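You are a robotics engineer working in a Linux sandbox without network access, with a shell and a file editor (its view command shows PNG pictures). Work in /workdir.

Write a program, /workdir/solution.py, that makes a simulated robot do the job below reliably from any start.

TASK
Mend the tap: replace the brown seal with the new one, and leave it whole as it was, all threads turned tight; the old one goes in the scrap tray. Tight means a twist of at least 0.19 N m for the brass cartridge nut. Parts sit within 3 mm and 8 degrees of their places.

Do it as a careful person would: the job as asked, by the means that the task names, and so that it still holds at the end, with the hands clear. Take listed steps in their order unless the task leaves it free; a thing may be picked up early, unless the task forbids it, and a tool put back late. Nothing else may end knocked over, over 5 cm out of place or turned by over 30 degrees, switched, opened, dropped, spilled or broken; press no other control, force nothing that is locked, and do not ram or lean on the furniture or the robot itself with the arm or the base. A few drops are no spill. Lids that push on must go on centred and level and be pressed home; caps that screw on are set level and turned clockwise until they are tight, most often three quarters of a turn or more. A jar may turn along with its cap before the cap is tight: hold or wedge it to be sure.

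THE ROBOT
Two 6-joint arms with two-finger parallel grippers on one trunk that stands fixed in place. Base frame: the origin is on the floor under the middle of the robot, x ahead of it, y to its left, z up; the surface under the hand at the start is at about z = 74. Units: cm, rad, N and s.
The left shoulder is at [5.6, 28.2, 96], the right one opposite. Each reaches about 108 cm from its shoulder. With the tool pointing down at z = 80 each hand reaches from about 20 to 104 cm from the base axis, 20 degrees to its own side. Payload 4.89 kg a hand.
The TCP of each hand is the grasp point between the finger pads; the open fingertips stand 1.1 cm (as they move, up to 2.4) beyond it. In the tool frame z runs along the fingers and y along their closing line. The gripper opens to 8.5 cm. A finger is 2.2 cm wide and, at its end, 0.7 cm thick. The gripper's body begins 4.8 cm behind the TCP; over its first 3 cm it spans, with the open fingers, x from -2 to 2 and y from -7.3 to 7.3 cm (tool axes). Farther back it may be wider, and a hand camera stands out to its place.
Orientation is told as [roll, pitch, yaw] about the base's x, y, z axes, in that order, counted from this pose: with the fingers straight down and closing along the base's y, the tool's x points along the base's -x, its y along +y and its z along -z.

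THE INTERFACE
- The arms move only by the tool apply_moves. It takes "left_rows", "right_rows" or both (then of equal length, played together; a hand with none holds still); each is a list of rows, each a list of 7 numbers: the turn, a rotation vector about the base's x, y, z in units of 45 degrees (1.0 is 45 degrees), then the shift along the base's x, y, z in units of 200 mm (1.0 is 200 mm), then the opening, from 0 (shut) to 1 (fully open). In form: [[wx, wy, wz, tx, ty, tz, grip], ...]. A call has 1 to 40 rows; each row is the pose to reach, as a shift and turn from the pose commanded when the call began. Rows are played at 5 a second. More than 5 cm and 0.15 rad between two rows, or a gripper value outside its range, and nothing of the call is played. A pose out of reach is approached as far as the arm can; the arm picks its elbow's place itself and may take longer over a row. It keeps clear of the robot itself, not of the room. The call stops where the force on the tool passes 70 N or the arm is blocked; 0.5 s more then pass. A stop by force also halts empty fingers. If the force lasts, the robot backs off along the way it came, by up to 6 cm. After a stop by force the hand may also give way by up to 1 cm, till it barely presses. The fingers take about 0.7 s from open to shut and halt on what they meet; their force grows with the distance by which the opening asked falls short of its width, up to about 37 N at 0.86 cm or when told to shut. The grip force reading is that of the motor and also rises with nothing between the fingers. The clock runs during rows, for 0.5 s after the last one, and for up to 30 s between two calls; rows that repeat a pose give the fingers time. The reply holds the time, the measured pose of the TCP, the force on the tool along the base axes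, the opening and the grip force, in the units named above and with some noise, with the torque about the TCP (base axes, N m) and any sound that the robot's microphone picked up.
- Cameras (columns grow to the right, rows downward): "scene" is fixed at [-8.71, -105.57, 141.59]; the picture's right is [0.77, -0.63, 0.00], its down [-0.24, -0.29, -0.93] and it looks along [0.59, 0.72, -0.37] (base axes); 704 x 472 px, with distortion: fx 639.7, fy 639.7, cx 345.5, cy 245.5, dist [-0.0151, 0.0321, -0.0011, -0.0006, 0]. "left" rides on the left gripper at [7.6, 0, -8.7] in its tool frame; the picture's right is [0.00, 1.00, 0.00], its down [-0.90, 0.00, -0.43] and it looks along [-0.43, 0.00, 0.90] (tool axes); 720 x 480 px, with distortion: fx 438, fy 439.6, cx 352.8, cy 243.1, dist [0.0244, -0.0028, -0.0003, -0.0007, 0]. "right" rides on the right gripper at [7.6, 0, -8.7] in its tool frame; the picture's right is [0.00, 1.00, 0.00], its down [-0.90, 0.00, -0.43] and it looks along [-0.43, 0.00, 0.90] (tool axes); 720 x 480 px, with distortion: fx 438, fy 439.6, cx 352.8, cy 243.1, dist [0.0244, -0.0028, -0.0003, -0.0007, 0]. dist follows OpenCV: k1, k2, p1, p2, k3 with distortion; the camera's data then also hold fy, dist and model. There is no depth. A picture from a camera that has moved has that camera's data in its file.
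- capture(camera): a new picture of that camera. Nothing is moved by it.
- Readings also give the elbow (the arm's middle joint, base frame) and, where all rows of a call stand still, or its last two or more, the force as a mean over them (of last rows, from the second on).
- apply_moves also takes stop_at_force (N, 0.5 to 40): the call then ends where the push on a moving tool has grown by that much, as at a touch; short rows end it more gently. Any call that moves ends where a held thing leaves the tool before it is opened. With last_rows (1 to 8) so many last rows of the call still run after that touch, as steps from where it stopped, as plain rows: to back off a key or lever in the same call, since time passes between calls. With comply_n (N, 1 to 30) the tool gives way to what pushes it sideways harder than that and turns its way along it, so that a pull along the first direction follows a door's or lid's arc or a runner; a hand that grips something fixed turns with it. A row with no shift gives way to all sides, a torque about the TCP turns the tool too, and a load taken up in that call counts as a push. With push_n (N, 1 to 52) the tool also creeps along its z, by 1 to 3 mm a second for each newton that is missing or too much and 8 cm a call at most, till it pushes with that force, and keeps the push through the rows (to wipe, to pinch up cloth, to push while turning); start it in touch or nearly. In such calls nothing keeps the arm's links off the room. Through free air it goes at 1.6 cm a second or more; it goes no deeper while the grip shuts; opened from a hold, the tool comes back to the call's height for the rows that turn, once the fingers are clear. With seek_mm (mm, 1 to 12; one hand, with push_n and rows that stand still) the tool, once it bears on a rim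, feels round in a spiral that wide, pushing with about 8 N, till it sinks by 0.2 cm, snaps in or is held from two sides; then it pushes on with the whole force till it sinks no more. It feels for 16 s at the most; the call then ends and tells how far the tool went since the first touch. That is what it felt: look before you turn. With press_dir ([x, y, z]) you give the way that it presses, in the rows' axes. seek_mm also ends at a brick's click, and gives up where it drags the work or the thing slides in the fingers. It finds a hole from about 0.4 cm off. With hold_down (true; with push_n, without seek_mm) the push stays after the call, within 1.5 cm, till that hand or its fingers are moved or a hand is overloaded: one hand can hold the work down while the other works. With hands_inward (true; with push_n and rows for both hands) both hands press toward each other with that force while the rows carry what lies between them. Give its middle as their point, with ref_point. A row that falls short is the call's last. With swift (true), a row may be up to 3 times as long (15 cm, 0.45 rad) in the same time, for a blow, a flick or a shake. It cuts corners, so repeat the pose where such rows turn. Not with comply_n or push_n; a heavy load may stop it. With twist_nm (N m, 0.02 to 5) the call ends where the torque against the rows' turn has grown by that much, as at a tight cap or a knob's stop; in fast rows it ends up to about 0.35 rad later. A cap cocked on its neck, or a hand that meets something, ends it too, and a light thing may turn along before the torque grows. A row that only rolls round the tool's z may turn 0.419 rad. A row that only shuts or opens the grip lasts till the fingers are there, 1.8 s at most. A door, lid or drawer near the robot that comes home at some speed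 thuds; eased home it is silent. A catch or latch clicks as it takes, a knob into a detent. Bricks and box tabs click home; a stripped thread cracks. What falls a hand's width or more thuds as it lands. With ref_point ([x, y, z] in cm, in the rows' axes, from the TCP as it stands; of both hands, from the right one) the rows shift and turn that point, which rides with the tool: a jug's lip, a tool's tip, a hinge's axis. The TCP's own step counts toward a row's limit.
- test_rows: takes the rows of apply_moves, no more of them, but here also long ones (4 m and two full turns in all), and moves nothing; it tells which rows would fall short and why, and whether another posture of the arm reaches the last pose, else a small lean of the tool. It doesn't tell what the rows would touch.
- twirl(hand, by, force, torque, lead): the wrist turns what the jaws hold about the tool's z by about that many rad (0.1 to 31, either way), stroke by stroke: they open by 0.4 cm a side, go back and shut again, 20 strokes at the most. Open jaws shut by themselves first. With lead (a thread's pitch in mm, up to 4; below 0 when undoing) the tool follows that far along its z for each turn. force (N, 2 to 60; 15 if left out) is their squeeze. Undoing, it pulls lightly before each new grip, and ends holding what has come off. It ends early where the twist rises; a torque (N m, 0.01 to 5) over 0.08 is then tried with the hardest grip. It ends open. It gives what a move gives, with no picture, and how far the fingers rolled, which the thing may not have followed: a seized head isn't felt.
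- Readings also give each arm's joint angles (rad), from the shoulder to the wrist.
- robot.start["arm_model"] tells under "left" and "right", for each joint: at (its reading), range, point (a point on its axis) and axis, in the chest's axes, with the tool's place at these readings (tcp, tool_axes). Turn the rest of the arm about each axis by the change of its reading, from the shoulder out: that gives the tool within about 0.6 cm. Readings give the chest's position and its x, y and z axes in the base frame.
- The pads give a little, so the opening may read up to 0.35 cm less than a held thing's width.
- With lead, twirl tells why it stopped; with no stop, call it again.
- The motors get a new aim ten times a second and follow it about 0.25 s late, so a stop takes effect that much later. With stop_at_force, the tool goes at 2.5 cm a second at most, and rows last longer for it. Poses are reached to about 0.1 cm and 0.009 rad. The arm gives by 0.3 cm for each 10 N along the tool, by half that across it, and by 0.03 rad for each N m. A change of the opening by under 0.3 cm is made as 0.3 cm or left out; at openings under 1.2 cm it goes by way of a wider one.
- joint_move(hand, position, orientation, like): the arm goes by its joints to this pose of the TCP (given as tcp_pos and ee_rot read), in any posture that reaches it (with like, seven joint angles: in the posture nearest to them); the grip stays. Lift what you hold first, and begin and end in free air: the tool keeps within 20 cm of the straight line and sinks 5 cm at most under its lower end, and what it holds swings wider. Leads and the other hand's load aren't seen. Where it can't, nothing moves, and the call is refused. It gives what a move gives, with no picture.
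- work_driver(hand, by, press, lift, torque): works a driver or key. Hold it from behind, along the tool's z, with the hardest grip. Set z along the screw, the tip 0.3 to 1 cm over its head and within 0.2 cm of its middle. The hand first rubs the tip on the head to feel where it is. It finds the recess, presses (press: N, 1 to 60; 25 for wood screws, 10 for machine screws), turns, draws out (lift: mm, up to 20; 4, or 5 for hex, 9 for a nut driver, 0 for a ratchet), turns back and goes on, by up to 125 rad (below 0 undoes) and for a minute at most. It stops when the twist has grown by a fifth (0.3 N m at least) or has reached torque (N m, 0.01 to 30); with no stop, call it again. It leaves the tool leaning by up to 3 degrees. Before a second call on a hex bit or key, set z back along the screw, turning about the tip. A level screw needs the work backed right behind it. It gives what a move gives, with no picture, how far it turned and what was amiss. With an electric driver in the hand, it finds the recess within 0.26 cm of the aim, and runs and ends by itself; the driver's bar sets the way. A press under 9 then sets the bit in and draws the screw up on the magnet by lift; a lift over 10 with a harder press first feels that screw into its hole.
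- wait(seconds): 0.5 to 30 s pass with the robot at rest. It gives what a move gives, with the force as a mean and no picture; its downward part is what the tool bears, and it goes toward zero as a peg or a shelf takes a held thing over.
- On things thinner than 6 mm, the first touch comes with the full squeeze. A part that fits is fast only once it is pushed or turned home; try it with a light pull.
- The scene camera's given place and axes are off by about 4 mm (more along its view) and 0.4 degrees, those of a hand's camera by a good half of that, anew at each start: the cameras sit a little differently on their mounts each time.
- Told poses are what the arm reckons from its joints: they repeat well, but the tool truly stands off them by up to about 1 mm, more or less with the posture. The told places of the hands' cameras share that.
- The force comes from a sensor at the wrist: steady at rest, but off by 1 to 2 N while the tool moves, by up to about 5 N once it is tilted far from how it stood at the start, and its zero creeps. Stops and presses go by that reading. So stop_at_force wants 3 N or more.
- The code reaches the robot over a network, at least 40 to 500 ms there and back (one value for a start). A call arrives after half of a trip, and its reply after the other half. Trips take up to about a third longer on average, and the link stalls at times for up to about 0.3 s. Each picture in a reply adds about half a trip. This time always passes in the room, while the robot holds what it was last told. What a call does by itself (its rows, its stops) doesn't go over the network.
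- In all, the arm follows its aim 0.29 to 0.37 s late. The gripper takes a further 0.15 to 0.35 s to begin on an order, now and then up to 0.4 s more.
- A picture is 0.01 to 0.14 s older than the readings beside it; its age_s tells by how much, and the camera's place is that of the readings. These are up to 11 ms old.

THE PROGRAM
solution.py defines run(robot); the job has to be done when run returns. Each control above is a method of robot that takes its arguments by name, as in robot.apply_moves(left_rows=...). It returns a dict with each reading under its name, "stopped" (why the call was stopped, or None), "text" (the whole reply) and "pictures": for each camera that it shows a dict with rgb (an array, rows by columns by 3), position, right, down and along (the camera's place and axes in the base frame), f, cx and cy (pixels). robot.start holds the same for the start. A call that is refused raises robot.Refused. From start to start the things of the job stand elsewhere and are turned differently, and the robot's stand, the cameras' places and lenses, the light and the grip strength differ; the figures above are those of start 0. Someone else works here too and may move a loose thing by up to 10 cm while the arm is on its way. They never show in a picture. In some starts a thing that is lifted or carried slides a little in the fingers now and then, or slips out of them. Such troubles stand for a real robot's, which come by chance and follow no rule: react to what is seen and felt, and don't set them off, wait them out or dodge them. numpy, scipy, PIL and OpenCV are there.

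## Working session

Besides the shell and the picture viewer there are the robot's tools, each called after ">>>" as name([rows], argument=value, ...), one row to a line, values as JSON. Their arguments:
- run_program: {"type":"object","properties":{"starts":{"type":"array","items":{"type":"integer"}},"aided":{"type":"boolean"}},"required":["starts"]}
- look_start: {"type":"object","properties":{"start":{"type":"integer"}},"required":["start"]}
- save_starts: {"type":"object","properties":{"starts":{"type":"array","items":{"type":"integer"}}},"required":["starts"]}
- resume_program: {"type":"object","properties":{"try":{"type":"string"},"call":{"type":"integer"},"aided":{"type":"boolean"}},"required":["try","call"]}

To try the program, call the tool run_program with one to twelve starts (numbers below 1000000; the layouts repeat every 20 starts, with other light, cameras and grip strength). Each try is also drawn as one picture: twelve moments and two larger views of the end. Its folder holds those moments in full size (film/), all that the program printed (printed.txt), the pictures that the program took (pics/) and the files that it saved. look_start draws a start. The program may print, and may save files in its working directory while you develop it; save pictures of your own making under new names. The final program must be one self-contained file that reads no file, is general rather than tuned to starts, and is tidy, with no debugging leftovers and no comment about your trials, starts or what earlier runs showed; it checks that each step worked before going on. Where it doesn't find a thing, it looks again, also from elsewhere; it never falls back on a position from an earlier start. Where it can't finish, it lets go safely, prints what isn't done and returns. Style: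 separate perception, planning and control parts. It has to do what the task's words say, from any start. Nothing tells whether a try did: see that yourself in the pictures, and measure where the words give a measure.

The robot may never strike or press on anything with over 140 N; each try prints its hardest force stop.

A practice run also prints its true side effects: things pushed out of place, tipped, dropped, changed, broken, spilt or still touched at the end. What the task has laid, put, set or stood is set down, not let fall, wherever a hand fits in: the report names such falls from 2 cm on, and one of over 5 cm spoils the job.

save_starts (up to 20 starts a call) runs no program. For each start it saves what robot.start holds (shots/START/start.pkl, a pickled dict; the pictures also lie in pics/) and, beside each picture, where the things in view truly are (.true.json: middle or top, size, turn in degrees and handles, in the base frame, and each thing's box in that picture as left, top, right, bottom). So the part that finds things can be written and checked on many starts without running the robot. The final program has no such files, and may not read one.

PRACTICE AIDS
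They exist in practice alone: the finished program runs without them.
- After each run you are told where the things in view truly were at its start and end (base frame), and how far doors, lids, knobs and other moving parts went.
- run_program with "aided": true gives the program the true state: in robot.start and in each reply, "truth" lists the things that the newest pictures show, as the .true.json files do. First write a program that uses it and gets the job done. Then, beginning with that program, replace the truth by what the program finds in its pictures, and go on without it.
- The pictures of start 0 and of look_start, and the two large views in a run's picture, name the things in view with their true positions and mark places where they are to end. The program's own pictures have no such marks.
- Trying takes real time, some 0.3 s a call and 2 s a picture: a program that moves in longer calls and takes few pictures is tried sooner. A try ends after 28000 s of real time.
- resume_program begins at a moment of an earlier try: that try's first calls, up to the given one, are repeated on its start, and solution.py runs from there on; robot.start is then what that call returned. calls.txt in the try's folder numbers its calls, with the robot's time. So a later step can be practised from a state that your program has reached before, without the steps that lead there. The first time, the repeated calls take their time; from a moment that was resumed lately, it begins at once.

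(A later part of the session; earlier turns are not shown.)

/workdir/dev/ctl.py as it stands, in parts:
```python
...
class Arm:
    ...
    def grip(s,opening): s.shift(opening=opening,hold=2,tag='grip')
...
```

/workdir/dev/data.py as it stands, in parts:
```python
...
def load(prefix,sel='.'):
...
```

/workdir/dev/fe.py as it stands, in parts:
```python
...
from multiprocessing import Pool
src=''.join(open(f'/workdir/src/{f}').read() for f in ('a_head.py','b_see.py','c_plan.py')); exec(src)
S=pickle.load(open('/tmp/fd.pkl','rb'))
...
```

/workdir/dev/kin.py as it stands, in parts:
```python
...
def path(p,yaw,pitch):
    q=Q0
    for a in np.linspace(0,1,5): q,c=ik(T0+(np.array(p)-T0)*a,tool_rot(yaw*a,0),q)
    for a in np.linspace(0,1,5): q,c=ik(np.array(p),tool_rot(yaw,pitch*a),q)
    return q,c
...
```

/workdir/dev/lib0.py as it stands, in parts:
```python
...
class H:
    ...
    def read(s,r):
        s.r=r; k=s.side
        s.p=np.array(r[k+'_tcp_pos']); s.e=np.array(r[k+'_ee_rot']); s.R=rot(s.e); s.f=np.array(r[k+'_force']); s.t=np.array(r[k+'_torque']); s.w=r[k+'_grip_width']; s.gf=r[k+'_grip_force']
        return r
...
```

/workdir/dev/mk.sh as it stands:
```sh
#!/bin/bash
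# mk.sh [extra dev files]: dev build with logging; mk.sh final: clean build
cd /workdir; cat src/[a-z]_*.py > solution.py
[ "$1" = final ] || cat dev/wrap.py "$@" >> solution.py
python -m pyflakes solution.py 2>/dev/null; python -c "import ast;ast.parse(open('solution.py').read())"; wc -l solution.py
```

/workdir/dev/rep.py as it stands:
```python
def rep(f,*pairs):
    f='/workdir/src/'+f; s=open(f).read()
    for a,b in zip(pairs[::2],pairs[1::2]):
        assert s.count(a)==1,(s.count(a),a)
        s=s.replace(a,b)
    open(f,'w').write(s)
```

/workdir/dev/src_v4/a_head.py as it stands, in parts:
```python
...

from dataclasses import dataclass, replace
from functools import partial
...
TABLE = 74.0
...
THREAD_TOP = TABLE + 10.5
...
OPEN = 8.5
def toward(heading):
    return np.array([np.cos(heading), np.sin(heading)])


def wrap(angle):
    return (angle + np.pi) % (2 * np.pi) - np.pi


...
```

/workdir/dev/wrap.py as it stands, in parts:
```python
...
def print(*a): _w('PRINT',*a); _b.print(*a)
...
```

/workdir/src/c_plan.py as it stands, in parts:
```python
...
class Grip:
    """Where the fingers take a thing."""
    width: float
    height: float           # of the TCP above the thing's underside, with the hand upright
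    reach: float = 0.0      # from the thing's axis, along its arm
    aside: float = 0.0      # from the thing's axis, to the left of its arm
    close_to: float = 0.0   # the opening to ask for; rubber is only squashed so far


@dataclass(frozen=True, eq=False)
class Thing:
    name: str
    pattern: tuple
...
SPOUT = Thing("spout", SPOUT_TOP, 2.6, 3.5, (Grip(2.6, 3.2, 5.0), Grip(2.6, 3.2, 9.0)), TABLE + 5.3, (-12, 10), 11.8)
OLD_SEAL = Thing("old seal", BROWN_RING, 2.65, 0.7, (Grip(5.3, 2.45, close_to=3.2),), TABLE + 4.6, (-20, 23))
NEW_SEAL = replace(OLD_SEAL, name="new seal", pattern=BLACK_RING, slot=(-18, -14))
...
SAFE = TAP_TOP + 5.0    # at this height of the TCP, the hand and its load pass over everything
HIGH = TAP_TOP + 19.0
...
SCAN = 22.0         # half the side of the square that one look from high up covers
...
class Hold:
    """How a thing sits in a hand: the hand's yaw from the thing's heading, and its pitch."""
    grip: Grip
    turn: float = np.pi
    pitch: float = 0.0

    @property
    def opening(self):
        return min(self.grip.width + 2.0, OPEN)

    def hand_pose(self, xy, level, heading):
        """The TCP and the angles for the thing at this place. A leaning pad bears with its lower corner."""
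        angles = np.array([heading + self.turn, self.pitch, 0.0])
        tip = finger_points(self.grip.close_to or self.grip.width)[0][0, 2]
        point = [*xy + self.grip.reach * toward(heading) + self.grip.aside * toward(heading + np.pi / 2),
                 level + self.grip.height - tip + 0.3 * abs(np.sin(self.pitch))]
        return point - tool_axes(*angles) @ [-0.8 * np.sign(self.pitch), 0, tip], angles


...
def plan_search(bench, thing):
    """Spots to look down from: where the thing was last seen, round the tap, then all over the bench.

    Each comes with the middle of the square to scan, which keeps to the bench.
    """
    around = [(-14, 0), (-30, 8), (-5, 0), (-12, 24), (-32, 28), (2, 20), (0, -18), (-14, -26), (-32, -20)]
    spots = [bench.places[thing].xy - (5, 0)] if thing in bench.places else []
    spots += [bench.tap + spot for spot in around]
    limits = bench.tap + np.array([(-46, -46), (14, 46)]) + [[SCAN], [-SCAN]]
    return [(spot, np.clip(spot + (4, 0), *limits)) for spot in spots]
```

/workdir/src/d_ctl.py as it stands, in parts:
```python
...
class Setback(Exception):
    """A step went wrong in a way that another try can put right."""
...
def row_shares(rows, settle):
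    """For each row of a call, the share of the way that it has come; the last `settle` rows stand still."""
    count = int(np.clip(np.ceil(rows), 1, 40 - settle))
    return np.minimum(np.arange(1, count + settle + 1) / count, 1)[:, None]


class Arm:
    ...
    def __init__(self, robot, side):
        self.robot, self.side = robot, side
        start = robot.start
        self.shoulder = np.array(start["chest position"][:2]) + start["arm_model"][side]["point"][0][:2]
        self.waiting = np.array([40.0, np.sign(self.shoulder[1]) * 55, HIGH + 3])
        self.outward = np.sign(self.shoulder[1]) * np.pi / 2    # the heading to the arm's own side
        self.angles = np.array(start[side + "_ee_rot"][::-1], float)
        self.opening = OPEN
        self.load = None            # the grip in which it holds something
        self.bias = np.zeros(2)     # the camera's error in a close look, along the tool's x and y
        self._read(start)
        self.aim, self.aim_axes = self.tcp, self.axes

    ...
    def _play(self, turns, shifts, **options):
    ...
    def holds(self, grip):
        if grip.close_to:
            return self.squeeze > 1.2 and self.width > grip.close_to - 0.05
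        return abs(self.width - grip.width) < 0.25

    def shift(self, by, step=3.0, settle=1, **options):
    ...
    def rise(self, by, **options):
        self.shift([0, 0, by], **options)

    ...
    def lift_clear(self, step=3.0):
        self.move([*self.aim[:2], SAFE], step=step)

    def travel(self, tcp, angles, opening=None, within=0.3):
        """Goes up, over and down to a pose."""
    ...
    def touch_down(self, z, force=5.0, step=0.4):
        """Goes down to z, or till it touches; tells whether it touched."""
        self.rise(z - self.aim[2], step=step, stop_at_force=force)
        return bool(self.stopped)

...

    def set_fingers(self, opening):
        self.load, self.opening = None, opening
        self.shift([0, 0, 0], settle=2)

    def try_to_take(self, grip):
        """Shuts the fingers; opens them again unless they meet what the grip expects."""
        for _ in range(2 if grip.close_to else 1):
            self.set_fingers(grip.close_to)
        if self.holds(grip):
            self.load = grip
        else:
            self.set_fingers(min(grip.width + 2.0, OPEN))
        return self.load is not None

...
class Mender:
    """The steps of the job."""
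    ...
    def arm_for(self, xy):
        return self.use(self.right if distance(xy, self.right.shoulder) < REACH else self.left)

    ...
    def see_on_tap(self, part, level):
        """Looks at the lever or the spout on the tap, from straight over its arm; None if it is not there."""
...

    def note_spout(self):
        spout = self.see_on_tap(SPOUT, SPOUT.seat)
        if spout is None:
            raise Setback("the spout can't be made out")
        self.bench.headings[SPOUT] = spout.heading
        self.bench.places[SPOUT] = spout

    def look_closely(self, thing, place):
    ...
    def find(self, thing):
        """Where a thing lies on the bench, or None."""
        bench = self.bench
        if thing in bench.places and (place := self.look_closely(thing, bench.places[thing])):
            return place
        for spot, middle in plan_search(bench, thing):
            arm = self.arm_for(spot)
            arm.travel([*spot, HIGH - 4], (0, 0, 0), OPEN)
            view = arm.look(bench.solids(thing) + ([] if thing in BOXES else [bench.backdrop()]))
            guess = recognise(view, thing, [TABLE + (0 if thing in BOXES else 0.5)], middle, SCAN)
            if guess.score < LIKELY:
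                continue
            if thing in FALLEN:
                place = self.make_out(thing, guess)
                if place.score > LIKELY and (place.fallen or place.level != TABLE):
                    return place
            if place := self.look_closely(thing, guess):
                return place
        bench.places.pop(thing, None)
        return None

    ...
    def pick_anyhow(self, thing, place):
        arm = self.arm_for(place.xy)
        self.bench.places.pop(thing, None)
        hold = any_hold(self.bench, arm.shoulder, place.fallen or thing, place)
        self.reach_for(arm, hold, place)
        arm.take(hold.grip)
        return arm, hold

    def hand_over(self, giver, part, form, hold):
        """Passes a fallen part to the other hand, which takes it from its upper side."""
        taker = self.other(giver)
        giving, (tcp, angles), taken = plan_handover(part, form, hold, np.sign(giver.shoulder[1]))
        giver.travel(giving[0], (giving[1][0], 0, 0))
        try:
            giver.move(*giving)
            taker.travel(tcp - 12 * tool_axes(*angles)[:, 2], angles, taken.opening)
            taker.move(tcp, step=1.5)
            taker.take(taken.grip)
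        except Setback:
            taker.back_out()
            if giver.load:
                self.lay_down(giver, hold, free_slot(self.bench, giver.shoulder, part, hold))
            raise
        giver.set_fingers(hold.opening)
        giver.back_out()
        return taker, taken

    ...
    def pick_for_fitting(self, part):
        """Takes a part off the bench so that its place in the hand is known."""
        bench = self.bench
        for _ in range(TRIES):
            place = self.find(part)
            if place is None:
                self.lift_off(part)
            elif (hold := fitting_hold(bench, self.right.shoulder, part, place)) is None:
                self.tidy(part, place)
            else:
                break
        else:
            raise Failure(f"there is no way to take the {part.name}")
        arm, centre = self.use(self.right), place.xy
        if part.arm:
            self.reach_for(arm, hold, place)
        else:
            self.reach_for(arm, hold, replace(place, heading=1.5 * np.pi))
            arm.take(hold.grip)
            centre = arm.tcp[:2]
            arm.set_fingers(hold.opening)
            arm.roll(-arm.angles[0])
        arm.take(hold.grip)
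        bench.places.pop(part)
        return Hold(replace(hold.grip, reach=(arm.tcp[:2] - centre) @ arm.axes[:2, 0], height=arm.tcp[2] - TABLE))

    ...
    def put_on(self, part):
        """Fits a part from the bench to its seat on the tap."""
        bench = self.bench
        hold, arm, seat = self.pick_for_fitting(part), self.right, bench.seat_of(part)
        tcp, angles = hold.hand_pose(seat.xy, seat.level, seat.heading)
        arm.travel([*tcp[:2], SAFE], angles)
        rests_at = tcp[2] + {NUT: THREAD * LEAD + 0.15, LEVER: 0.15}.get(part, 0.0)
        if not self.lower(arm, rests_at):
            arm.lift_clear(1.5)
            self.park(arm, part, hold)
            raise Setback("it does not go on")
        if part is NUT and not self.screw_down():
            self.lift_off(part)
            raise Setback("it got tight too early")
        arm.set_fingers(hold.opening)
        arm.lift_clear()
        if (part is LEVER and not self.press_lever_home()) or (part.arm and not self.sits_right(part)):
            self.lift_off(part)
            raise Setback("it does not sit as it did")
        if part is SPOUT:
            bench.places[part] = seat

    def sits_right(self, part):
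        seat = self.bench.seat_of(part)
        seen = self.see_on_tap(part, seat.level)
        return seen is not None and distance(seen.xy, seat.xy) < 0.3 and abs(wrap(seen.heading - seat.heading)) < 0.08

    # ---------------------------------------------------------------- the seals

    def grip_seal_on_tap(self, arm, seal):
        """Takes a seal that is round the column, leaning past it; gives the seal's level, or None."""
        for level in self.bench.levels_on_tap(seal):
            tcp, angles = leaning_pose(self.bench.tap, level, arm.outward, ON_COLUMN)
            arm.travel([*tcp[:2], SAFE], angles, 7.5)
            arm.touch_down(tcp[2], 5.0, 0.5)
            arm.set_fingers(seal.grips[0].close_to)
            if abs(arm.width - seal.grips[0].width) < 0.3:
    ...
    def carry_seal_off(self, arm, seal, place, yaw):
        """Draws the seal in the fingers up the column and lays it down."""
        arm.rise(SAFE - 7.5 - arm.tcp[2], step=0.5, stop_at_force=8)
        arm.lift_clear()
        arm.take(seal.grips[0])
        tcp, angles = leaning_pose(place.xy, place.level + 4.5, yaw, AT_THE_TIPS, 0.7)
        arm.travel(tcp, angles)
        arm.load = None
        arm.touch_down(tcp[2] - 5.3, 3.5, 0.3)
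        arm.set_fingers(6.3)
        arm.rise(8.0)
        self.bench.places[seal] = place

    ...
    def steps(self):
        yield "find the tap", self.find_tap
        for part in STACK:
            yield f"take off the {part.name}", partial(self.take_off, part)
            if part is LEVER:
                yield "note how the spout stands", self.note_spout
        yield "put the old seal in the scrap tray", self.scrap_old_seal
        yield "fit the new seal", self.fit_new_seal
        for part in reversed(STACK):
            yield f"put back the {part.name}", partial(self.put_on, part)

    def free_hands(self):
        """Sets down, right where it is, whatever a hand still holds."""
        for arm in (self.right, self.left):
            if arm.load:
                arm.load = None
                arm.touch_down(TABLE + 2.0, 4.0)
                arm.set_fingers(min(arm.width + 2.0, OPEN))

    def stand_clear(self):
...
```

```bash
cd /workdir && cat src/b_see.py; cat dev/wrap.py; cat dev/inj.py; cat /tmp/cfg.py; cat dev/sum.py; cat dev/g.sh; ls runs | tail -20
```

```text
# ======================================================================================
# Perception
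# ======================================================================================

def ramp(values, zero, one):
    return np.clip((values - zero) / (one - zero), 0, 1)


class View:
    """A hand camera's picture, as one map for each kind of surface.

    Colours are taken relative to the wooden top, which cancels brightness and colour cast.
    Chrome that faces up mirrors the ceiling and so counts as grey. `hidden` holds the corner
    points of the solids that are known to be in the way; the pixels they cover are ignored.
    """

    def __init__(self, picture, hidden):
        self.camera = picture
        rgb = cv2.GaussianBlur(picture["rgb"].astype(np.float32), (0, 0), 1.0)
        red, green, blue = np.log(rgb + 4).transpose(2, 0, 1)
        warmth, tint, shade = red - blue, green - (red + blue) / 2, (red + green + blue) / 3
        wood = np.abs(tint - np.median(tint[tint > np.percentile(tint, 40)])) < 0.08
        wood &= np.abs(warmth - np.percentile(warmth[wood], 70, method="nearest")) < 0.15
        warmth, tint, shade = (values - np.median(values[wood]) for values in (warmth, tint, shade))
        grey = ramp(warmth, -0.06, -0.38) * ramp(warmth, -0.85, -0.62)
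        self.maps = {
            "light": 0.6 * shade,
            "grey": grey,
            "chrome": grey * ramp(shade, -1.4, -0.8),
            "white": grey * ramp(shade, -0.8, -0.3),
            "black": grey * ramp(shade, -0.1, -0.55),
            "blue": ramp(warmth, -0.55, -0.8),
            "red": ramp(tint, -0.12, -0.27),
            "brass": ramp(warmth, 0.08, 0.3) * ramp(tint, 0.03, 0.12),
            "brown": ramp(warmth, 0.03, 0.16) * ramp(tint, -0.25, -0.13) * ramp(tint, 0.12, 0.05),
        }
        self.free = np.ones(grey.shape, np.uint8)
        for solid in hidden:
            corners = np.stack(self.project(solid), -1)
            cv2.fillConvexPoly(self.free, cv2.convexHull(corners.astype(np.int32)), 0)

    def project(self, points):
        camera = self.camera
        rays = points - np.array(camera["position"])
        depth = np.maximum(rays @ np.array(camera["along"]), 0.1)
        x, y = (np.clip(rays @ np.array(camera[axis]) / depth, -2, 2) for axis in ("right", "down"))
        k1, k2, p1, p2, k3 = camera.get("dist", [0] * 5)
        r2 = np.minimum(x * x + y * y, 1.5)
        gain = 1 + r2 * (k1 + r2 * (k2 + r2 * k3))
        column = camera["f"] * (x * gain + 2 * p1 * x * y + p2 * (r2 + 2 * x * x)) + camera["cx"]
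        row = camera.get("fy", camera["f"]) * (y * gain + 2 * p2 * x * y + p1 * (r2 + 2 * y * y)) + camera["cy"]
        return column.astype(np.float32), row.astype(np.float32)

    def share(self, surface, points, poses):
        """For each pose (x, y, z, heading): how much of `points` shows the surface; NaN if too few are seen."""
        cos, sin = np.cos(poses[:, 3:]), np.sin(poses[:, 3:])
        x, y, z = points.T
        placed = np.stack([x * cos - y * sin, x * sin + y * cos, z + 0 * cos], -1) + poses[:, None, :3]
        pixels = self.project(placed)
        seen = cv2.remap(self.free, *pixels, cv2.INTER_NEAREST)
        values = cv2.remap(self.maps[surface], *pixels, cv2.INTER_LINEAR) * seen
        return np.where(seen.mean(1) > 0.55, values.sum(1) / np.maximum(seen.sum(1), 1), np.nan)

    def contrast(self, cue, poses):
        """For each pose, from -1 to 1: how well the picture bears the cue out."""
        batches = np.array_split(poses, 1 + len(poses) // 10000)
        scores = [self.share(cue.surface, cue.inside, batch) - self.share(cue.surface, cue.outside, batch)
                  for batch in batches]
        return np.nan_to_num(np.concatenate(scores))


class Survey(list):
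    """Views from several sides, taken as one. A cue then fits only at its true height."""

    def contrast(self, cue, poses):
        return np.mean([view.contrast(cue, poses) for view in self], 0)


@dataclass(frozen=True)
class Cue:
    """Points of a thing (x along its heading, z above its underside) that do and don't show a surface."""
    surface: str
    inside: np.ndarray
    outside: np.ndarray


def circles(radii, height, gap=0.0):
    """Points on level circles, less a gap on either side of the heading."""
    angles = gap + (np.arange(24) + 0.5) / 24 * 2 * (np.pi - gap)
    return np.array([(*radius * toward(angle), height) for radius in radii for angle in angles])


def round_cue(surface, height, inside, outside, gap=0.0):
    return Cue(surface, circles(inside, height, gap), circles(outside, height, gap))


def arm_cue(height, start, end, half_width, aside=0.0, droop=0.0):
    """The upper face of a chrome arm."""
    along, sides = np.linspace(start, end, 12), np.array([[-1], [1]])
    faces = (grid(along, aside + (sides * (half_width + np.array(steps))).ravel(), [height])
             for steps in ((-0.3, -0.12), (0.12, 0.3)))
    return Cue("grey", *(points - np.outer(points[:, 0], [0, 0, droop]) for points in faces))


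def barrel_cues(surface, radius, length):
    """A cylinder that lies on its side, across the heading."""
    top = [(radius * np.sin(angle), y, radius * (1 + np.cos(angle)))
           for angle, y in grid(np.linspace(-0.7, 0.7, 7), np.linspace(-1, 1, 5) * (length / 2 - 0.35))]
    ends = grid(np.linspace(-0.7, 0.7, 7) * radius, np.array([-1, 1]) * (length / 2 + 1.1), [radius])
    return (Cue(surface, circles((0.3, 0.9), 2 * radius), circles((radius + 1.5,), radius)),
            Cue(surface, np.array(top), ends))


def box_cue(surface, height, length, width):
    steps = np.linspace(-0.9, 0.9, 9)
    rim = np.vstack([grid(steps, [-1, 1]), grid([-1, 1], steps)])
    return Cue(surface, *(np.array([(*point * (np.array([length, width]) / 2 + margin), height)
                                    for point in rim for margin in margins])
                          for margins in ((-0.7, -0.25), (0.25, 0.7))))


# A pattern is a tuple of cues. Its first cue looks the same at any heading and picks the candidates.
PLATE = (round_cue("blue", 0.0, (4.0, 4.8), (9.5, 10.5)),)
TRAY = (round_cue("red", 1.5, (4.0, 5.0), (11.0, 12.0)), box_cue("red", 1.8, 17.0, 12.0))
REST = (round_cue("brown", 0.7, (1.2, 3.1), (6.2, 6.8)), box_cue("brown", 0.5, 9.0, 7.0))
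LEVER_TOP = (round_cue("grey", 2.55, (1.7, 1.88), (2.12, 2.3), gap=0.65), arm_cue(2.5, 4.8, 8.4, 0.93),
             Cue("red", grid([3.7, 3.9, 4.1], [-0.3], [2.55]), grid([3.7, 3.9, 4.1], [0.4], [2.55])))
DOME_TOP = (round_cue("chrome", 3.6, (1.6, 1.85, 2.1), (0.8, 1.15, 3.1)),
            round_cue("chrome", 3.6, (1.6, 1.85, 2.1), (0.3, 0.8)))
NUT_TOP = (round_cue("brass", 3.0, (1.6, 1.9, 2.15), (2.6, 2.9, 3.2)),
           round_cue("light", 2.9, (1.6, 1.9, 2.15), (0.3, 0.7)))
WHITE_RING = (round_cue("white", 0.4, (2.3, 2.5), (1.85, 2.95)),)
SPOUT_ARM = arm_cue(3.35, 4.5, 10.5, 1.2)
SPOUT_TOP = (round_cue("grey", 3.4, (2.27, 2.45), (1.95, 2.77), gap=0.5), SPOUT_ARM)
BLACK_RING = (round_cue("black", 0.35, (2.3, 2.5), (1.85, 2.95)),)
BROWN_RING = (round_cue("brown", 0.35, (2.32, 2.52), (1.85, 3.0)),)

LEVER_BOTTOM = (round_cue("grey", 2.55, (1.7, 1.88), (2.3, 2.5), gap=0.9), arm_cue(0.7, 4.8, 8.4, 0.93))
DOME_BOTTOM = (round_cue("grey", 3.6, (1.85, 2.2, 2.55), (3.0, 3.2)),
               Cue("grey", circles((2.2, 2.55), 3.6), circles((0.4, 0.9), 0.0)))
NUT_BOTTOM = (round_cue("brass", 3.0, (2.1, 2.3), (2.6, 2.9, 3.2)),
              Cue("brass", circles((2.1, 2.3), 3.0), circles((0.4, 0.9), 0.2)))
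SPOUT_BOTTOM = (SPOUT_TOP[0], arm_cue(1.45, 4.5, 8.5, 1.2))
LEVER_SIDE = {aside: (*barrel_cues("grey", 2.2, 2.55), arm_cue(3.2, 3.5, 8.4, 0.4, aside, 0.14))
              for aside in (-0.9, 0.9)}
SPOUT_SIDE = {aside: (*barrel_cues("grey", 2.6, 3.5), arm_cue(3.9, 4.0, 9.0, 0.7, aside, 0.11))
              for aside in (-1.0, 1.0)}
DOME_SIDE = barrel_cues("chrome", 2.8, 3.6)
NUT_SIDE = barrel_cues("brass", 2.45, 3.0)


@dataclass(frozen=True)
class Sighting:
    xy: np.ndarray
    level: float
    heading: float
    score: float
    fallen: object = None   # for a part that is not upright: the form in which it lies


def peak(view, cues, poses):
    """The middle of the poses that fit best."""
    scores = np.mean([view.contrast(cue, poses) for cue in cues], 0)
    weights = np.maximum(scores - scores.max() + 0.02, 0)
    return poses[0] + weights @ (poses - poses[0]) / weights.sum()


def best_heading(view, cues, xy, level):
    poses = grid(xy[:1], xy[1:], [level], np.linspace(-np.pi, np.pi, 180, endpoint=False))
    coarse = poses[np.mean([view.contrast(cue, poses) for cue in cues], 0).argmax()]
    return peak(view, cues, coarse + grid([0], [0], [0], np.linspace(-0.1, 0.1, 41)))


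def sighting_at(view, cues, pose):
    return Sighting(pose[:2], pose[2], wrap(pose[3]), min(view.contrast(cue, pose[None])[0] for cue in cues))


def detect(view, pattern, level, centre, reach):
    """The best match of a thing that stands at `level` within `reach` of `centre`."""
    size = np.abs(pattern[0].outside[:, :2]).max()
    steps = np.arange(-reach, reach, size / 12)
    poses = grid(centre[0] + steps, centre[1] + steps, [level], [0.0])
    scores = view.contrast(pattern[0], poses)
    matches = []
    for _ in range(4):
        pose = poses[scores.argmax()]
        scores[distance(poses[:, :2], pose[:2]) < size] = -1
        for span in (size / 4, size / 10, size / 25):
            shifts = np.linspace(-span, span, 11)
            pose = best_heading(view, pattern, pose[:2], level)
            pose = peak(view, pattern[:2], pose + grid(shifts, shifts, [0], np.array([-0.1, 0, 0.1]) * span))
        matches.append(sighting_at(view, pattern, pose))
    return max(matches, key=lambda match: match.score)




# ---- dev logging wrapper
import pickle as _pk, builtins as _b, inspect as _in
_f=open('log.txt','w'); _LOG=[]; _ST={'truth':[], 'watch':None, 'ctx':''}
def _w(*a): _f.write(' '.join(map(str,a))+'\n'); _f.flush()
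def print(*a): _w('PRINT',*a); _b.print(*a)
_N={'lever':('tap lever',3.3),'dome':('chrome dome',0),'nut':('cartridge nut',0),'bearing ring':('bearing',0),'spout':('spout',4.65),'old seal':('brown seal',0),'new seal':('new seal',0),'scrap tray':('scrap tray',0),'seal rest':('seal rest',0)}
def _true(name):
    T=[t for t in _ST['truth'] if _N[name][0] in t['name'] and 'centre' in t]
    if not T: return None
    t=T[0]; az=np.radians(t["yaw"]-(0 if name in("scrap tray","seal rest") else 90)); return t,np.array(t['centre'])-_N[name][1]*np.r_[toward(az),0],az
def _stack(): return '>'.join(f.function for f in _in.stack(0)[::-1] if f.function in Mender.__dict__ and f.function not in('persist','use'))
class _Proxy:
    def __init__(s,r): s.r=r; s.start=r.start; s.Refused=r.Refused; s.n=0
    def __getattr__(s,name):
        def call(**k):
            r=getattr(s.r,name)(**k); s.n+=1; _ST['truth']=r.get('truth',[])
            side='left' if 'left_rows' in k or k.get('camera')=='left' or k.get('hand')=='left' else 'right'
            if name=='capture':
                p=dict(r['pictures'][k['camera']]); p.pop('rgb'); a=_ST[side]
                _LOG.append(dict(tag=f"{_ST['watch']} {_stack().split('>')[-1]}",cam=side,pic=p,truth=_ST['truth'],pos=a.tcp,rot=a.axes,width=a.width)); _pk.dump(_LOG,open('log.pkl','wb'))
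                _w(s.n,'LOOK',_stack()); return r
            if side+'_tcp_pos' not in r: _w(s.n,name,r.get('text','')[:300]); return r
            t=_true(_ST['watch']) if _ST['watch'] else None; tt=''
            if t: tt=f"{t[1].round(2).tolist()} T{t[0]['tilt']} Y{np.degrees(wrap(t[2])):.0f} in{(tool_axes(*r[side+'_ee_rot'][::-1]).T@(t[1]-r[side+'_tcp_pos'])).round(2).tolist()}"
            heard=' '.join(l for l in r.get('text','').split('\n') if 'heard' in l)
            _w(s.n,side[0].upper(),_stack().split('>')[-1],r['time_s'],f"p{r[side+'_tcp_pos']} e{np.round(r[side+'_ee_rot'],2).tolist()} f{r[side+'_force']} tz{r[side+'_torque'][2]} a{k.get(side+'_rows',[[0]])[-1][-1]*8.5:.1f} w{r[side+'_grip_width']} g{r[side+'_grip_force']}",tt,(r.get('stopped') or '').replace('stopped in row','SR').replace(f'({side} hand): the','')[:50],heard)
            if 'short' in r.get('text','') or 'reach' in r.get('text',''): _w('   TEXT',[l for l in r['text'].splitlines() if 'short' in l or 'reach' in l],r[side+'_joint angles'])
            return r
        return call
_detect=detect
def detect(view,pattern,level,centre,reach):
    s=_detect(view,pattern,level,centre,reach); e=''
    nm=[t.name for t in (*STACK,OLD_SEAL,NEW_SEAL,SCRAP_TRAY,SEAL_REST) if t.pattern is pattern]
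    t=_true(nm[0]) if nm else None
    if t:
        e=f"err{(s.xy-t[1][:2]).round(2).tolist()} {np.degrees(wrap(2*(s.heading-t[2]))/2):.1f} T{t[0]['tilt']} z{t[0]['centre'][2]}"
    _w('  SEE',('J-' if isinstance(view,Survey) else '')+(nm[0] if nm else ([f'{f.name}@{np.degrees(f.roll):.0f}' for F in FALLEN.values() for f in F if f.pattern is pattern]+['PLATE'])[0]),f'{s.xy.round(2).tolist()} L{level:.1f} h{np.degrees(s.heading):.1f} score {s.score:.2f}',e); return s
_persist=Mender.persist
def _p(self,name,step):
    _ST.update(left=self.left,right=self.right,watch=([k for k in ('old seal','new seal','lever','dome','nut','bearing ring','spout') if k in name]+['lever'])[0])
    _w('STEP',name); r=_persist(self,name,step); b=self.bench
    _w('STATE',repr(dict(n=self.right.robot.n,tap=b.tap.round(3).tolist(),bias=self.right.bias.round(3).tolist(),headings={k.name:round(float(v),4) for k,v in b.headings.items()},handled=[k.name for k in b.handled],places={k.name:(v.xy.round(2).tolist(),float(v.level),round(float(v.heading),3)) for k,v in b.places.items()},angles=[a.angles.round(3).tolist() for a in (self.left,self.right)])))
    return r
Mender.persist=_p
_run=run
def run(robot): _run(_Proxy(robot))

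# ---- dev fault injection: lets go of the load now and then
import os as _os, re as _re, random as _rnd
_m=_re.search(r'start(\d+)',_os.getcwd()); _w('CWD',_os.getcwd())
_P=_P if '_P' in globals() else {}
class _Drop:
    def __init__(s,r):
        s.r=r; s.start=r.start; s.Refused=r.Refused; s.step=None; s.todo=None; s.width={}
        s.rng=_rnd.Random(repr([r.start[k] for k in ('left_tcp_pos','right_tcp_pos')])+repr(r.start['pictures']['scene']['position'])+_SALT)
    def capture(s,**k): return s.r.capture(**k)
    def apply_moves(s,**k):
        side='left' if 'left_rows' in k else 'right'; arm=_ST.get(side); rows=k[side+'_rows']
        if _ST.get('step')!=s.step:
            s.step=_ST.get('step'); p=next((v for n,v in _PROB.items() if n in s.step),0)
            s.todo=s.rng.uniform(1,_SPAN) if s.rng.random()<p else None
        if s.todo is not None and arm.load and not _re.search('grip_nut|unscrew|screw_down|snug|feel_axis',_stack()):
            path=np.linalg.norm(np.array(rows)[:,3:6],axis=1)*20
            if path[-1]>s.todo:
                j=int(np.argmax(path>s.todo)); s.todo=None; wide=min(arm.load.width+1.5,8.5)/8.5
                k[side+'_rows']=[r if i<j else [*r[:6],wide] for i,r in enumerate(rows)]
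                k[side+'_rows']=(k[side+'_rows']+[k[side+'_rows'][-1]]*3)[:40]
                _b.print('  [drop]',s.step,_stack().split('>')[-1],(arm.aim+np.array(rows[j][3:6])*20).round().tolist()); _w('PRINT [drop]',(arm.aim+np.array(rows[j][3:6])*20).round().tolist())
            else: s.todo-=path[-1]
        return s.r.apply_moves(**k)
_p0=Mender.persist
def _p1(self,name,step): _ST['step']=name; return _p0(self,name,step)
Mender.persist=_p1
def run(robot): _run(_Proxy(_Drop(robot)))
_SALT='a'; _SPAN=60; _PROB={'seal':0.9,'off':0.25,'back':0.25}
import sys,glob,re,os,numpy as np
# sum.py runprefix...: digest of dev logs
for pre in sys.argv[1:]:
  for d in sorted(glob.glob(f'/workdir/runs/{pre}*')):
    if not os.path.exists(d+'/log.txt'): continue
    L=open(d+'/log.txt').read().splitlines()
    sc={}
    for l in L:
        m=re.match(r'\s+SEE (.*?) \[[-\d., ]+\] L.*score ([-\d.]+)(?: err\[(.*?), (.*?)\])?',l)
        if m: sc.setdefault(m[1].strip("[]'"),[]).append((float(m[2]),np.hypot(float(m[3]),float(m[4])) if m[3] else np.nan))
    print(os.path.basename(d),' '.join(f"{k[:9]}:"+'/'.join(f'{s*100:.0f}'+('' if not e>0.3 else f'({e:.1f})') for s,e in v) for k,v in sc.items()))
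    nut=[re.search(r'tz(\S+)',l)[1] for l in L if ' snug_up ' in l]
    print('   nut',nut[-4:], 'snap' if any('snap' in l and 'press_lever' in l for l in L) else 'NO SNAP', 'lower calls',sum(' lower ' in l for l in L))
#!/bin/bash
# compact log view: drops looks/travel of searches, merges SEE lines
python - "$@" <<'P'
import sys,re
L=open(f'/workdir/runs/{sys.argv[1]}/log.txt').read().splitlines(); pat=sys.argv[2] if len(sys.argv)>2 else '.'
see=[]
def flush():
    if see:
        best={}
        for n,xy,lv,sc in see:
            if n not in best or sc>best[n][2]: best[n]=(xy,lv,sc)
        b=max(best,key=lambda n:best[n][2])
        print('   SEE',b,best[b][0],best[b][1],' '.join(f'{n}={v[2]:.2f}' for n,v in best.items())); see.clear()
for l in L:
    m=re.match(r'\s+SEE (.*?) (\[.*?\]) L(\S+) h\S+ score (\S+)',l)
    if m: see.append((m[1],m[2],m[3],float(m[4]))); continue
    if re.match(r'\d+ (LOOK|[LR] (find|make_out|arm_for|look_closely))',l) or l.startswith('STATE'):
        if 'LOOK' in l: flush()
        continue
    flush()
    if re.match(r'\d+ [LR]',l) and not re.search(pat,l): continue
    print(re.sub(r'force on.*| tz\S+','',l)[:175])
flush()
P
057_start1635
058_start13
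058_start14
058_start15
058_start16
058_start17
058_start18
058_start19
059_start0
059_start1
059_start10
059_start14
059_start2
059_start3
059_start4
059_start5
059_start6
059_start7
059_start8
059_start9
```

```bash
cd /workdir && for d in runs/058* runs/059* runs/041*; do n=$(grep -E 'carry_seal_off' $d/log.txt | head -1 | grep -c 'SR'); [ $n = 1 ] && echo $d; done; for r in 059_start10; do grep -E 'grip_seal_on_tap|carry_seal_off' runs/$r/log.txt | head -14 | cut -c1-260; done
```

```text
runs/058_start17
runs/059_start1
runs/059_start10
runs/059_start3
runs/059_start7
runs/041_start9
197 L grip_seal_on_tap 432.2 p[62.95, 4.97, 95.02] e[0.0, 0.9, 1.57] f[-1.3, -1.2, 0.5] tz0.14 a7.5 w7.52 g0.1 [63.0, 4.0, 78.9] T0 Y-180 in[-12.05, -0.08, 10.76]  
198 L grip_seal_on_tap 439.9 p[62.93, 4.97, 78.92] e[0.0, 0.9, 1.57] f[-1.6, -1.7, 0.6] tz0.19 a7.5 w7.52 g0.2 [63.0, 4.0, 78.9] T0 Y-180 in[0.59, -0.07, 0.77]  
199 L grip_seal_on_tap 441.8 p[62.95, 4.99, 78.95] e[0.0, 0.9, 1.57] f[-0.1, -1.0, 1.3] tz0.18 a3.2 w5.27 g34.9 [62.9, 4.0, 79.1] T3 Y-180 in[0.73, 0.05, 0.68]  
200 L carry_seal_off 444.8 p[63.0, 5.01, 83.29] e[0.0, 0.9, 1.57] f[-1.1, -1.3, 0.8] tz0.2 a3.2 w5.27 g34.9 [63.0, 4.0, 83.4] T3 Y-180 in[0.71, 0.0, 0.72] SR 12  force on the tool changed by as much as was 
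201 L carry_seal_off 447.0 p[62.9, 4.96, 94.94] e[-0.0, 0.9, 1.57] f[-1.2, -1.5, -0.2] tz0.14 a3.2 w3.11 g0.0 [63.1, 3.8, 84.8] T6 Y-179 in[-7.19, -0.17, 7.24] SR 5  held thing left the tool; the commanded pose 
202 L carry_seal_off 448.5 p[62.9, 4.96, 94.95] e[-0.0, 0.9, 1.57] f[-1.4, -1.6, -0.2] tz0.16 a3.2 w3.17 g0.0 [63.1, 3.9, 84.4] T20 Y179 in[-7.58, -0.17, 7.42]  
203 L carry_seal_off 449.8 p[62.9, 4.96, 94.95] e[-0.0, 0.9, 1.57] f[-1.6, -1.6, -0.1] tz0.18 a3.2 w3.17 g0.1 [63.1, 3.9, 84.4] T20 Y179 in[-7.58, -0.17, 7.42]  
204 L carry_seal_off 451.8 p[62.9, 4.96, 94.95] e[-0.0, 0.9, 1.57] f[-1.5, -1.6, -0.3] tz0.17 a7.3 w7.33 g0.1 [63.1, 3.9, 84.4] T20 Y179 in[-7.58, -0.17, 7.42]  
233 L grip_seal_on_tap 516.3 p[62.9, 4.95, 95.02] e[0.01, 0.9, 1.58] f[-1.6, -1.3, 0.6] tz0.17 a7.5 w7.52 g0.1 [63.1, 3.9, 84.4] T20 Y179 in[-7.67, -0.25, 7.42]  
234 L grip_seal_on_tap 521.5 p[62.91, 4.97, 84.78] e[0.0, 0.9, 1.57] f[-1.4, -1.7, 1.0] tz0.15 a7.5 w7.52 g0.0 [63.1, 3.9, 84.4] T20 Y179 in[0.37, -0.19, 1.07]  
235 L grip_seal_on_tap 523.4 p[63.07, 5.02, 84.88] e[-0.0, 0.9, 1.57] f[3.7, -1.0, 1.9] tz0.23 a3.2 w5.33 g34.6 [63.0, 3.9, 84.3] T19 Y179 in[0.24, 0.07, 1.24]  
236 L carry_seal_off 524.7 p[63.02, 4.98, 85.3] e[0.0, 0.9, 1.57] f[0.1, -1.3, 0.5] tz0.18 a3.2 w5.33 g35.0 [63.0, 3.8, 84.8] T19 Y179 in[0.34, 0.02, 1.24] SR 3  force on the tool changed by as much as was  
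237 L carry_seal_off 526.1 p[62.91, 5.03, 94.92] e[0.0, 0.9, 1.57] f[-1.7, -2.1, -0.2] tz0.18 a3.2 w3.37 g3.1 [62.9, 3.7, 93.5] T18 Y179 in[-0.29, 0.01, 1.92] SR 5  held thing left the tool; the commanded pose 
238 L carry_seal_off 527.4 p[62.9, 5.02, 94.94] e[0.0, 0.9, 1.57] f[-1.7, -1.7, -0.3] tz0.17 a3.2 w3.37 g3.5 [62.8, 3.7, 93.5] T18 Y179 in[-0.31, 0.1, 1.93]  
```

```bash
cd /workdir && for d in runs/058* runs/059* runs/041*; do echo -n "$d "; grep -E 'carry_seal_off' $d/log.txt | head -1 | sed -E 's/^[0-9]+ L carry_seal_off [0-9.]+ //; s/e\[[^]]*\] //' | cut -c1-200; done
```

```text
runs/058_start13 p[68.01, -0.05, 87.46] f[2.3, 2.2, -0.9] tz-0.25 a3.2 w5.28 g31.7 [68.0, -1.0, 87.5] T1 Y-180 in[0.62, 0.01, 0.72]  
runs/058_start14 p[67.97, -5.14, 87.48] f[2.2, 1.5, -1.5] tz-0.2 a3.2 w5.29 g35.4 [68.0, -6.0, 87.5] T1 Y-180 in[0.55, -0.03, 0.66]  
runs/058_start15 p[73.03, -5.02, 87.41] f[1.0, -0.7, -1.7] tz0.0 a3.2 w5.28 g32.4 [73.0, -6.0, 87.5] T1 Y-180 in[0.68, 0.03, 0.71]  
runs/058_start16 p[63.05, -5.17, 87.5] f[0.6, 2.9, 2.3] tz-0.09 a3.2 w5.28 g37.0 [63.0, -6.0, 87.6] T0 Y-180 in[0.59, 0.05, 0.59]  
runs/058_start17 p[67.94, 0.04, 82.49] f[-2.2, 0.7, 1.1] tz0.27 a3.2 w5.28 g36.3 [67.9, -1.0, 82.6] T1 Y-180 in[0.73, 0.04, 0.75] SR 10  force on the tool changed by as much as was 
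runs/058_start18 p[72.97, -0.11, 87.48] f[0.8, 0.5, -1.8] tz-0.08 a3.2 w5.28 g34.2 [73.0, -1.0, 87.6] T0 Y-180 in[0.65, -0.03, 0.62]  
runs/058_start19 p[72.97, 4.95, 87.49] f[-0.1, 0.4, -1.8] tz-0.07 a3.2 w5.28 g32.4 [73.0, 4.0, 87.5] T0 Y-180 in[0.6, -0.03, 0.74]  
runs/059_start0 p[67.97, 4.9, 87.47] f[0.1, 1.7, 2.1] tz-0.02 a3.2 w5.29 g36.6 [68.0, 4.0, 87.6] T0 Y-180 in[0.66, -0.03, 0.62]  
runs/059_start1 p[67.95, -4.97, 82.61] f[0.2, -1.0, 2.6] tz-0.02 a3.2 w5.28 g38.8 [68.0, -6.0, 82.6] T1 Y-180 in[0.64, -0.05, 0.81] SR 10  force on the tool changed by as much as was 
runs/059_start10 p[63.0, 5.01, 83.29] f[-1.1, -1.3, 0.8] tz0.2 a3.2 w5.27 g34.9 [63.0, 4.0, 83.4] T3 Y-180 in[0.71, 0.0, 0.72] SR 12  force on the tool changed by as much as was 
runs/059_start14 p[68.03, -5.1, 87.5] f[1.9, 2.0, -1.2] tz-0.15 a3.2 w5.29 g35.6 [68.0, -6.0, 87.6] T0 Y-180 in[0.64, 0.03, 0.64]  
runs/059_start2 p[68.01, -0.12, 87.51] f[0.5, -0.4, -2.8] tz-0.06 a3.2 w5.29 g30.7 [68.0, -1.1, 87.6] T1 Y-180 in[0.68, 0.01, 0.71]  
runs/059_start3 p[62.98, 0.01, 82.46] f[2.5, -0.4, 0.6] tz-0.18 a3.2 w5.28 g36.5 [62.9, -1.0, 82.7] T3 Y-180 in[0.82, 0.08, 0.64] SR 10  force on the tool changed by as much as was 
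runs/059_start4 p[67.94, -5.05, 87.42] f[-0.6, -0.8, -3.4] tz0.07 a3.2 w5.28 g39.7 [68.0, -6.0, 87.6] T3 Y-180 in[0.73, -0.06, 0.63]  
runs/059_start5 p[68.02, -5.05, 87.47] f[-1.2, 1.6, -3.0] tz0.11 a3.2 w5.28 g31.8 [68.0, -6.0, 87.5] T0 Y-180 in[0.62, 0.02, 0.72]  
runs/059_start6 p[72.98, -10.04, 87.45] f[0.9, -0.6, -4.2] tz-0.1 a3.2 w5.27 g39.5 [73.0, -11.0, 87.4] T0 Y-180 in[0.56, -0.02, 0.78]  
runs/059_start7 p[67.94, 9.91, 82.59] f[2.6, -0.7, 0.6] tz-0.13 a3.2 w5.28 g32.5 [67.9, 9.0, 82.6] T0 Y179 in[0.58, 0.04, 0.7] SR 10  force on the tool changed by as much as was 
runs/059_start8 p[67.94, 10.01, 87.48] f[1.5, -2.5, -0.9] tz-0.1 a3.2 w5.27 g40.1 [68.0, 9.0, 87.5] T0 Y-180 in[0.64, -0.06, 0.78]  
runs/059_start9 runs/041_start11 p[63.0, -0.06, 87.57] f[-1.4, -1.3, -0.4] tz0.22 a3.2 w5.27 g36.8 [62.9, -1.0, 87.6] T0 Y-180 in[0.61, 0.1, 0.72]  
runs/041_start12 p[73.04, -5.03, 87.47] f[-2.4, 1.2, -1.5] tz0.21 a3.2 w5.29 g44.8 [73.0, -6.0, 87.5] T1 Y-180 in[0.62, 0.04, 0.74]  
runs/041_start7 p[67.95, 9.92, 87.5] f[0.2, -0.5, -0.4] tz-0.03 a3.2 w5.28 g32.6 [68.0, 9.0, 87.5] T0 Y-180 in[0.57, -0.05, 0.72]  
runs/041_start9 p[62.98, -0.08, 82.5] f[2.0, 0.1, 0.0] tz-0.22 a3.2 w5.29 g37.6 [63.0, -1.0, 82.6] T0 Y-180 in[0.65, -0.02, 0.66] SR 10  force on the tool changed by as much as was 
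```

```bash
cd /workdir && cp -r src dev/src_v5 && cat > /tmp/e.py <<'E'
import sys; sys.path.insert(0,'dev')
from rep import rep
rep('d_ctl.py',
'''        if grip.close_to:
            return self.squeeze > 1.2 and self.width > grip.close_to - 0.05
        return abs(self.width - grip.width) < 0.25
''','''        return self.squeeze > 1.2 if grip.close_to else abs(self.width - grip.width) < 0.25
''',
'''        """Sets down, right where it is, whatever a hand still holds."""
        for arm in (self.right, self.left):
            if arm.load:
                arm.load = None
                arm.touch_down(TABLE + 2.0, 4.0)
                arm.set_fingers(min(arm.width + 2.0, OPEN))
''','''        """Opens both hands; whatever one still holds is first set down right where it is."""
        for arm in (self.right, self.left):
            if arm.load:
                arm.load = None
                arm.touch_down(TABLE + 2.0, 4.0)
            arm.set_fingers(min(max(arm.width, arm.opening) + 2.0, OPEN))
''',
'''        arm.rise(SAFE - 7.5 - arm.tcp[2], step=0.5, stop_at_force=8)
        arm.lift_clear()
''','''        for _ in range(4):
            arm.rise(THREAD_TOP + 3.0 - arm.tcp[2], step=0.5, stop_at_force=8)
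            if not arm.stopped:
                break
        arm.lift_clear()
''',
'''    def set_fingers(self, opening):
''','''    def swing(self, centre, angle):
        """Carries the hand round an upright axis."""
        turns, radius = row_shares(abs(angle) / 0.04, 1) * [0, 0, angle], self.aim - [*centre, 0]
        self.angles[0] += angle
        self._play(turns, Rotation.from_rotvec(turns).apply(radius) - radius)

    def set_fingers(self, opening):
''',
'''    def note_spout(self):
        spout = self.see_on_tap(SPOUT, SPOUT.seat)
        if spout is None:
            raise Setback("the spout can't be made out")
        self.bench.headings[SPOUT] = spout.heading
        self.bench.places[SPOUT] = spout
''','''    def see_spout(self):
        """Looks at the spout on its seat; the first look tells how it is to stand in the end."""
        spout = self.see_on_tap(SPOUT, SPOUT.seat)
        if spout is None:
            raise Setback("the spout can't be made out")
        self.bench.headings.setdefault(SPOUT, spout.heading)
        self.bench.places[SPOUT] = spout
        return spout
''',
'''yield "note how the spout stands", self.note_spout''','''yield "note how the spout stands", self.see_spout''',
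'''            yield f"put back the {part.name}", partial(self.put_on, part)
''','''            yield f"put back the {part.name}", partial(self.put_on, part)
        yield "leave the spout as it stood", self.straighten_spout
''',
'''        if part is SPOUT:
            bench.places[part] = seat
''','''        if part.arm:
            bench.places[part] = seat
''',
'''    # ---------------------------------------------------------------- the seals
''','''    def straighten_spout(self):
        """Swings the spout back if a knock has turned it."""
        spout = self.see_spout()
        turn = wrap(self.bench.headings[SPOUT] - spout.heading)
        if abs(turn) > 0.08:
            arm, hold = self.pick_anyhow(SPOUT, spout)
            arm.swing(self.bench.tap, turn)
            arm.set_fingers(hold.opening)
            if not self.sits_right(SPOUT):
                raise Setback("it does not stand as it did")

    # ---------------------------------------------------------------- the seals
''',
'''        for spot, middle in plan_search(bench, thing):
            arm = self.arm_for(spot)
            arm.travel([*spot, HIGH - 4], (0, 0, 0), OPEN)
''','''        for spot, yaw, middle in plan_search(bench, thing):
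            arm = self.arm_for(spot)
            arm.travel([*spot, HIGH - 4], (yaw, 0, 0), OPEN)
''')
rep('c_plan.py',
'Grip(5.3, 2.45, close_to=3.2)','Grip(5.3, 2.15, close_to=3.2)',
'''    Each comes with the middle of the square to scan, which keeps to the bench.
    """
    around = [(-14, 0), (-30, 8), (-5, 0), (-12, 24), (-32, 28), (2, 20), (0, -18), (-14, -26), (-32, -20)]
    spots = [bench.places[thing].xy - (5, 0)] if thing in bench.places else []
    spots += [bench.tap + spot for spot in around]
    limits = bench.tap + np.array([(-46, -46), (14, 46)]) + [[SCAN], [-SCAN]]
    return [(spot, np.clip(spot + (4, 0), *limits)) for spot in spots]
''','''    Each comes with the hand's yaw and the middle of the square to scan, which keeps to the bench.
    """
    around = [(-14, 0, 0), (-30, -2, 1), (-5, 0, 0), (-12, 24, 0), (-32, 20, 1), (2, 20, 0),
              (0, -18, 0), (-14, -26, 0), (-32, -16, -1), (-32, 12, -1)]
    looks = [(bench.places[thing].xy - (5, 0), 0.0)] if thing in bench.places else []
    looks += [(bench.tap + (x, y), quarters * np.pi / 2) for x, y, quarters in around]
    limits = bench.tap + np.array([(-42, -46), (14, 46)]) + [[SCAN], [-SCAN]]
    return [(spot, yaw, np.clip(spot + 6 * toward(yaw), *limits)) for spot, yaw in looks]
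''')
E
python /tmp/e.py && diff <(cat dev/src_v5/*.py) <(cat src/*.py) | grep -c '^[<>]'; cat dev/mid.py; cat dev/mid2.py
```

```text
60
import sys,re
# mid.py run 'STEP regex' body.py : dev build that resumes before the given step
L=open(f'/workdir/runs/{sys.argv[1]}/log.txt').read().splitlines()
i=next(i for i,l in enumerate(L) if l.startswith('STEP') and re.search(sys.argv[2],l))
st=[l for l in L[:i] if l.startswith('STATE')][-1][6:]
open('/workdir/dev/_mid.py','w').write('''
_S='''+st+'''
_T={t.name:t for t in (*STACK,OLD_SEAL,NEW_SEAL,SCRAP_TRAY,SEAL_REST)}
def _mender(robot):
    m=Mender(_Proxy(robot)); b=m.bench=Bench(np.array(_S['tap'])); m.right.bias=np.array(_S['bias'])
    b.headings={_T[k]:v for k,v in _S['headings'].items()}; b.handled={_T[k] for k in _S['handled']}
    b.places={_T[k]:Sighting(np.array(v[0]),v[1],v[2],1.0) for k,v in _S['places'].items()}
    for a,g in zip((m.left,m.right),_S['angles']): a.angles=np.array(g); a.opening=min(a.width,OPEN)
    _ST.update(left=m.left,right=m.right); return m
def _steps(m,a,b=None):
    S=list(m.steps()); f=lambda x:next(i for i,s in enumerate(S) if x in s[0])
    for n,s in S[f(a):f(b or a)+1]: m.persist(n,s)
'''+open(sys.argv[3]).read())
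print('resume at call',eval(st)['n'])
import os; os.system('/workdir/dev/mk.sh dev/_mid.py')
import sys,os
# mid2.py run body.py : harness with the last STATE of a run
L=open(f'/workdir/runs/{sys.argv[1]}/log.txt').read().splitlines()
open('/tmp/_r_log','w')
import re
s=open('/workdir/dev/mid.py').read().replace("i=next(i for i,l in enumerate(L) if l.startswith('STEP') and re.search(sys.argv[2],l))","i=len(L)").replace('sys.argv[3]','sys.argv[2]')
exec(s)
```

```bash
cd /workdir && cat > /tmp/e.py <<'E'
import sys,re; sys.path.insert(0,'dev')
from rep import rep
rep('c_plan.py',
'''    close_to: float = 0.0   # the opening to ask for; rubber is only squashed so far
''','''    close_to: float = 0.0   # the opening to ask for; rubber is only squashed so far

    @property
    def opening(self):
        return min(self.width + 2.0, OPEN)
''',
'''    @property
    def opening(self):
        return min(self.grip.width + 2.0, OPEN)

''','')
rep('d_ctl.py',
'''            self.load = None
            raise Setback("it slipped out of the fingers")
''','''            self.let_go()
            raise Setback("it slipped out of the fingers")
''',
'''    def try_to_take(self, grip):
''','''    def let_go(self):
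        self.set_fingers(self.load.opening)

    def try_to_take(self, grip):
''',
'self.set_fingers(min(grip.width + 2.0, OPEN))','self.set_fingers(grip.opening)',
'''        """Opens both hands; whatever one still holds is first set down right where it is."""
        for arm in (self.right, self.left):
            if arm.load:
                arm.load = None
                arm.touch_down(TABLE + 2.0, 4.0)
            arm.set_fingers(min(max(arm.width, arm.opening) + 2.0, OPEN))
''','''        """Sets down, right where it is, whatever a hand still holds."""
        for arm in (self.right, self.left):
            if arm.load:
                with suppress(Setback):
                    arm.touch_down(TABLE + 1.0, 4.0)
                    arm.let_go()
''')
rep('a_head.py','from dataclasses import','from contextlib import suppress\nfrom dataclasses import')
s=open('src/d_ctl.py').read()
s=re.sub(r'(\w+)\.set_fingers\(hold\.opening\)',r'\1.let_go()',s)
s=s.replace('hold.opening','hold.grip.opening').replace('taken.opening','taken.grip.opening')
open('src/d_ctl.py','w').write(s)
s=open('src/c_plan.py').read().replace('hold.opening','hold.grip.opening'); open('src/c_plan.py','w').write(s)
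E
python /tmp/e.py && grep -n 'let_go\|\.opening' src/*.py | cut -c1-170
```

```text
src/c_plan.py:217:        if not wrist_allows(shoulder, tcp, angles[0]) or bench.hand_gap(tcp, angles, hold.grip.opening, part) < MARGIN:
src/c_plan.py:228:        gap = min(bench.hand_gap(tcp, angles, hold.grip.opening, thing), 1.5)
src/c_plan.py:259:        gap = bench.hand_gap(tcp, angles, hold.grip.opening, part)
src/d_ctl.py:33:        self.opening = OPEN
src/d_ctl.py:48:        rows = [[*turn / (np.pi / 4), *shift / 20, self.opening / OPEN] for turn, shift in zip(turns, shifts)]
src/d_ctl.py:54:            self.let_go()
src/d_ctl.py:106:            self.opening = opening or self.opening
src/d_ctl.py:109:        self.opening = opening or self.opening
src/d_ctl.py:135:        self.load, self.opening = None, opening
src/d_ctl.py:138:    def let_go(self):
src/d_ctl.py:139:        self.set_fingers(self.load.opening)
src/d_ctl.py:148:            self.set_fingers(grip.opening)
src/d_ctl.py:314:        arm.travel(tcp + [0, 0, 4.5], angles, hold.grip.opening)
src/d_ctl.py:321:        arm.let_go()
src/d_ctl.py:345:            taker.travel(tcp - 12 * tool_axes(*angles)[:, 2], angles, taken.grip.opening)
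src/d_ctl.py:353:        giver.let_go()
src/d_ctl.py:509:            arm.let_go()
src/d_ctl.py:543:        arm.let_go()
src/d_ctl.py:563:            arm.let_go()
src/d_ctl.py:710:                    arm.let_go()
```

```bash
cd /workdir && cat > dev/inj2.py <<'E'

# ---- dev: put the spout back turned, to exercise the straightening
_put=Mender.put_on
def _put1(self,part):
    if part is not SPOUT: return _put(self,part)
    rng=_rnd.Random(repr(self.bench.tap)); d=rng.choice([0,0.13,-0.13,0.3,-0.3,0.45]); h=self.bench.headings[SPOUT]
    _b.print('  [turn]',d); self.bench.headings[SPOUT]=h+d
    try: return _put(self,part)
    finally: self.bench.headings[SPOUT]=h
Mender.put_on=_put1
E
echo "_SALT='b'; _SPAN=60; _PROB={'seal':0.7,'off':0.2,'back':0.2}" > /tmp/cfg.py; dev/mk.sh /tmp/cfg.py dev/inj.py dev/inj2.py
```

```text
1346 solution.py
```

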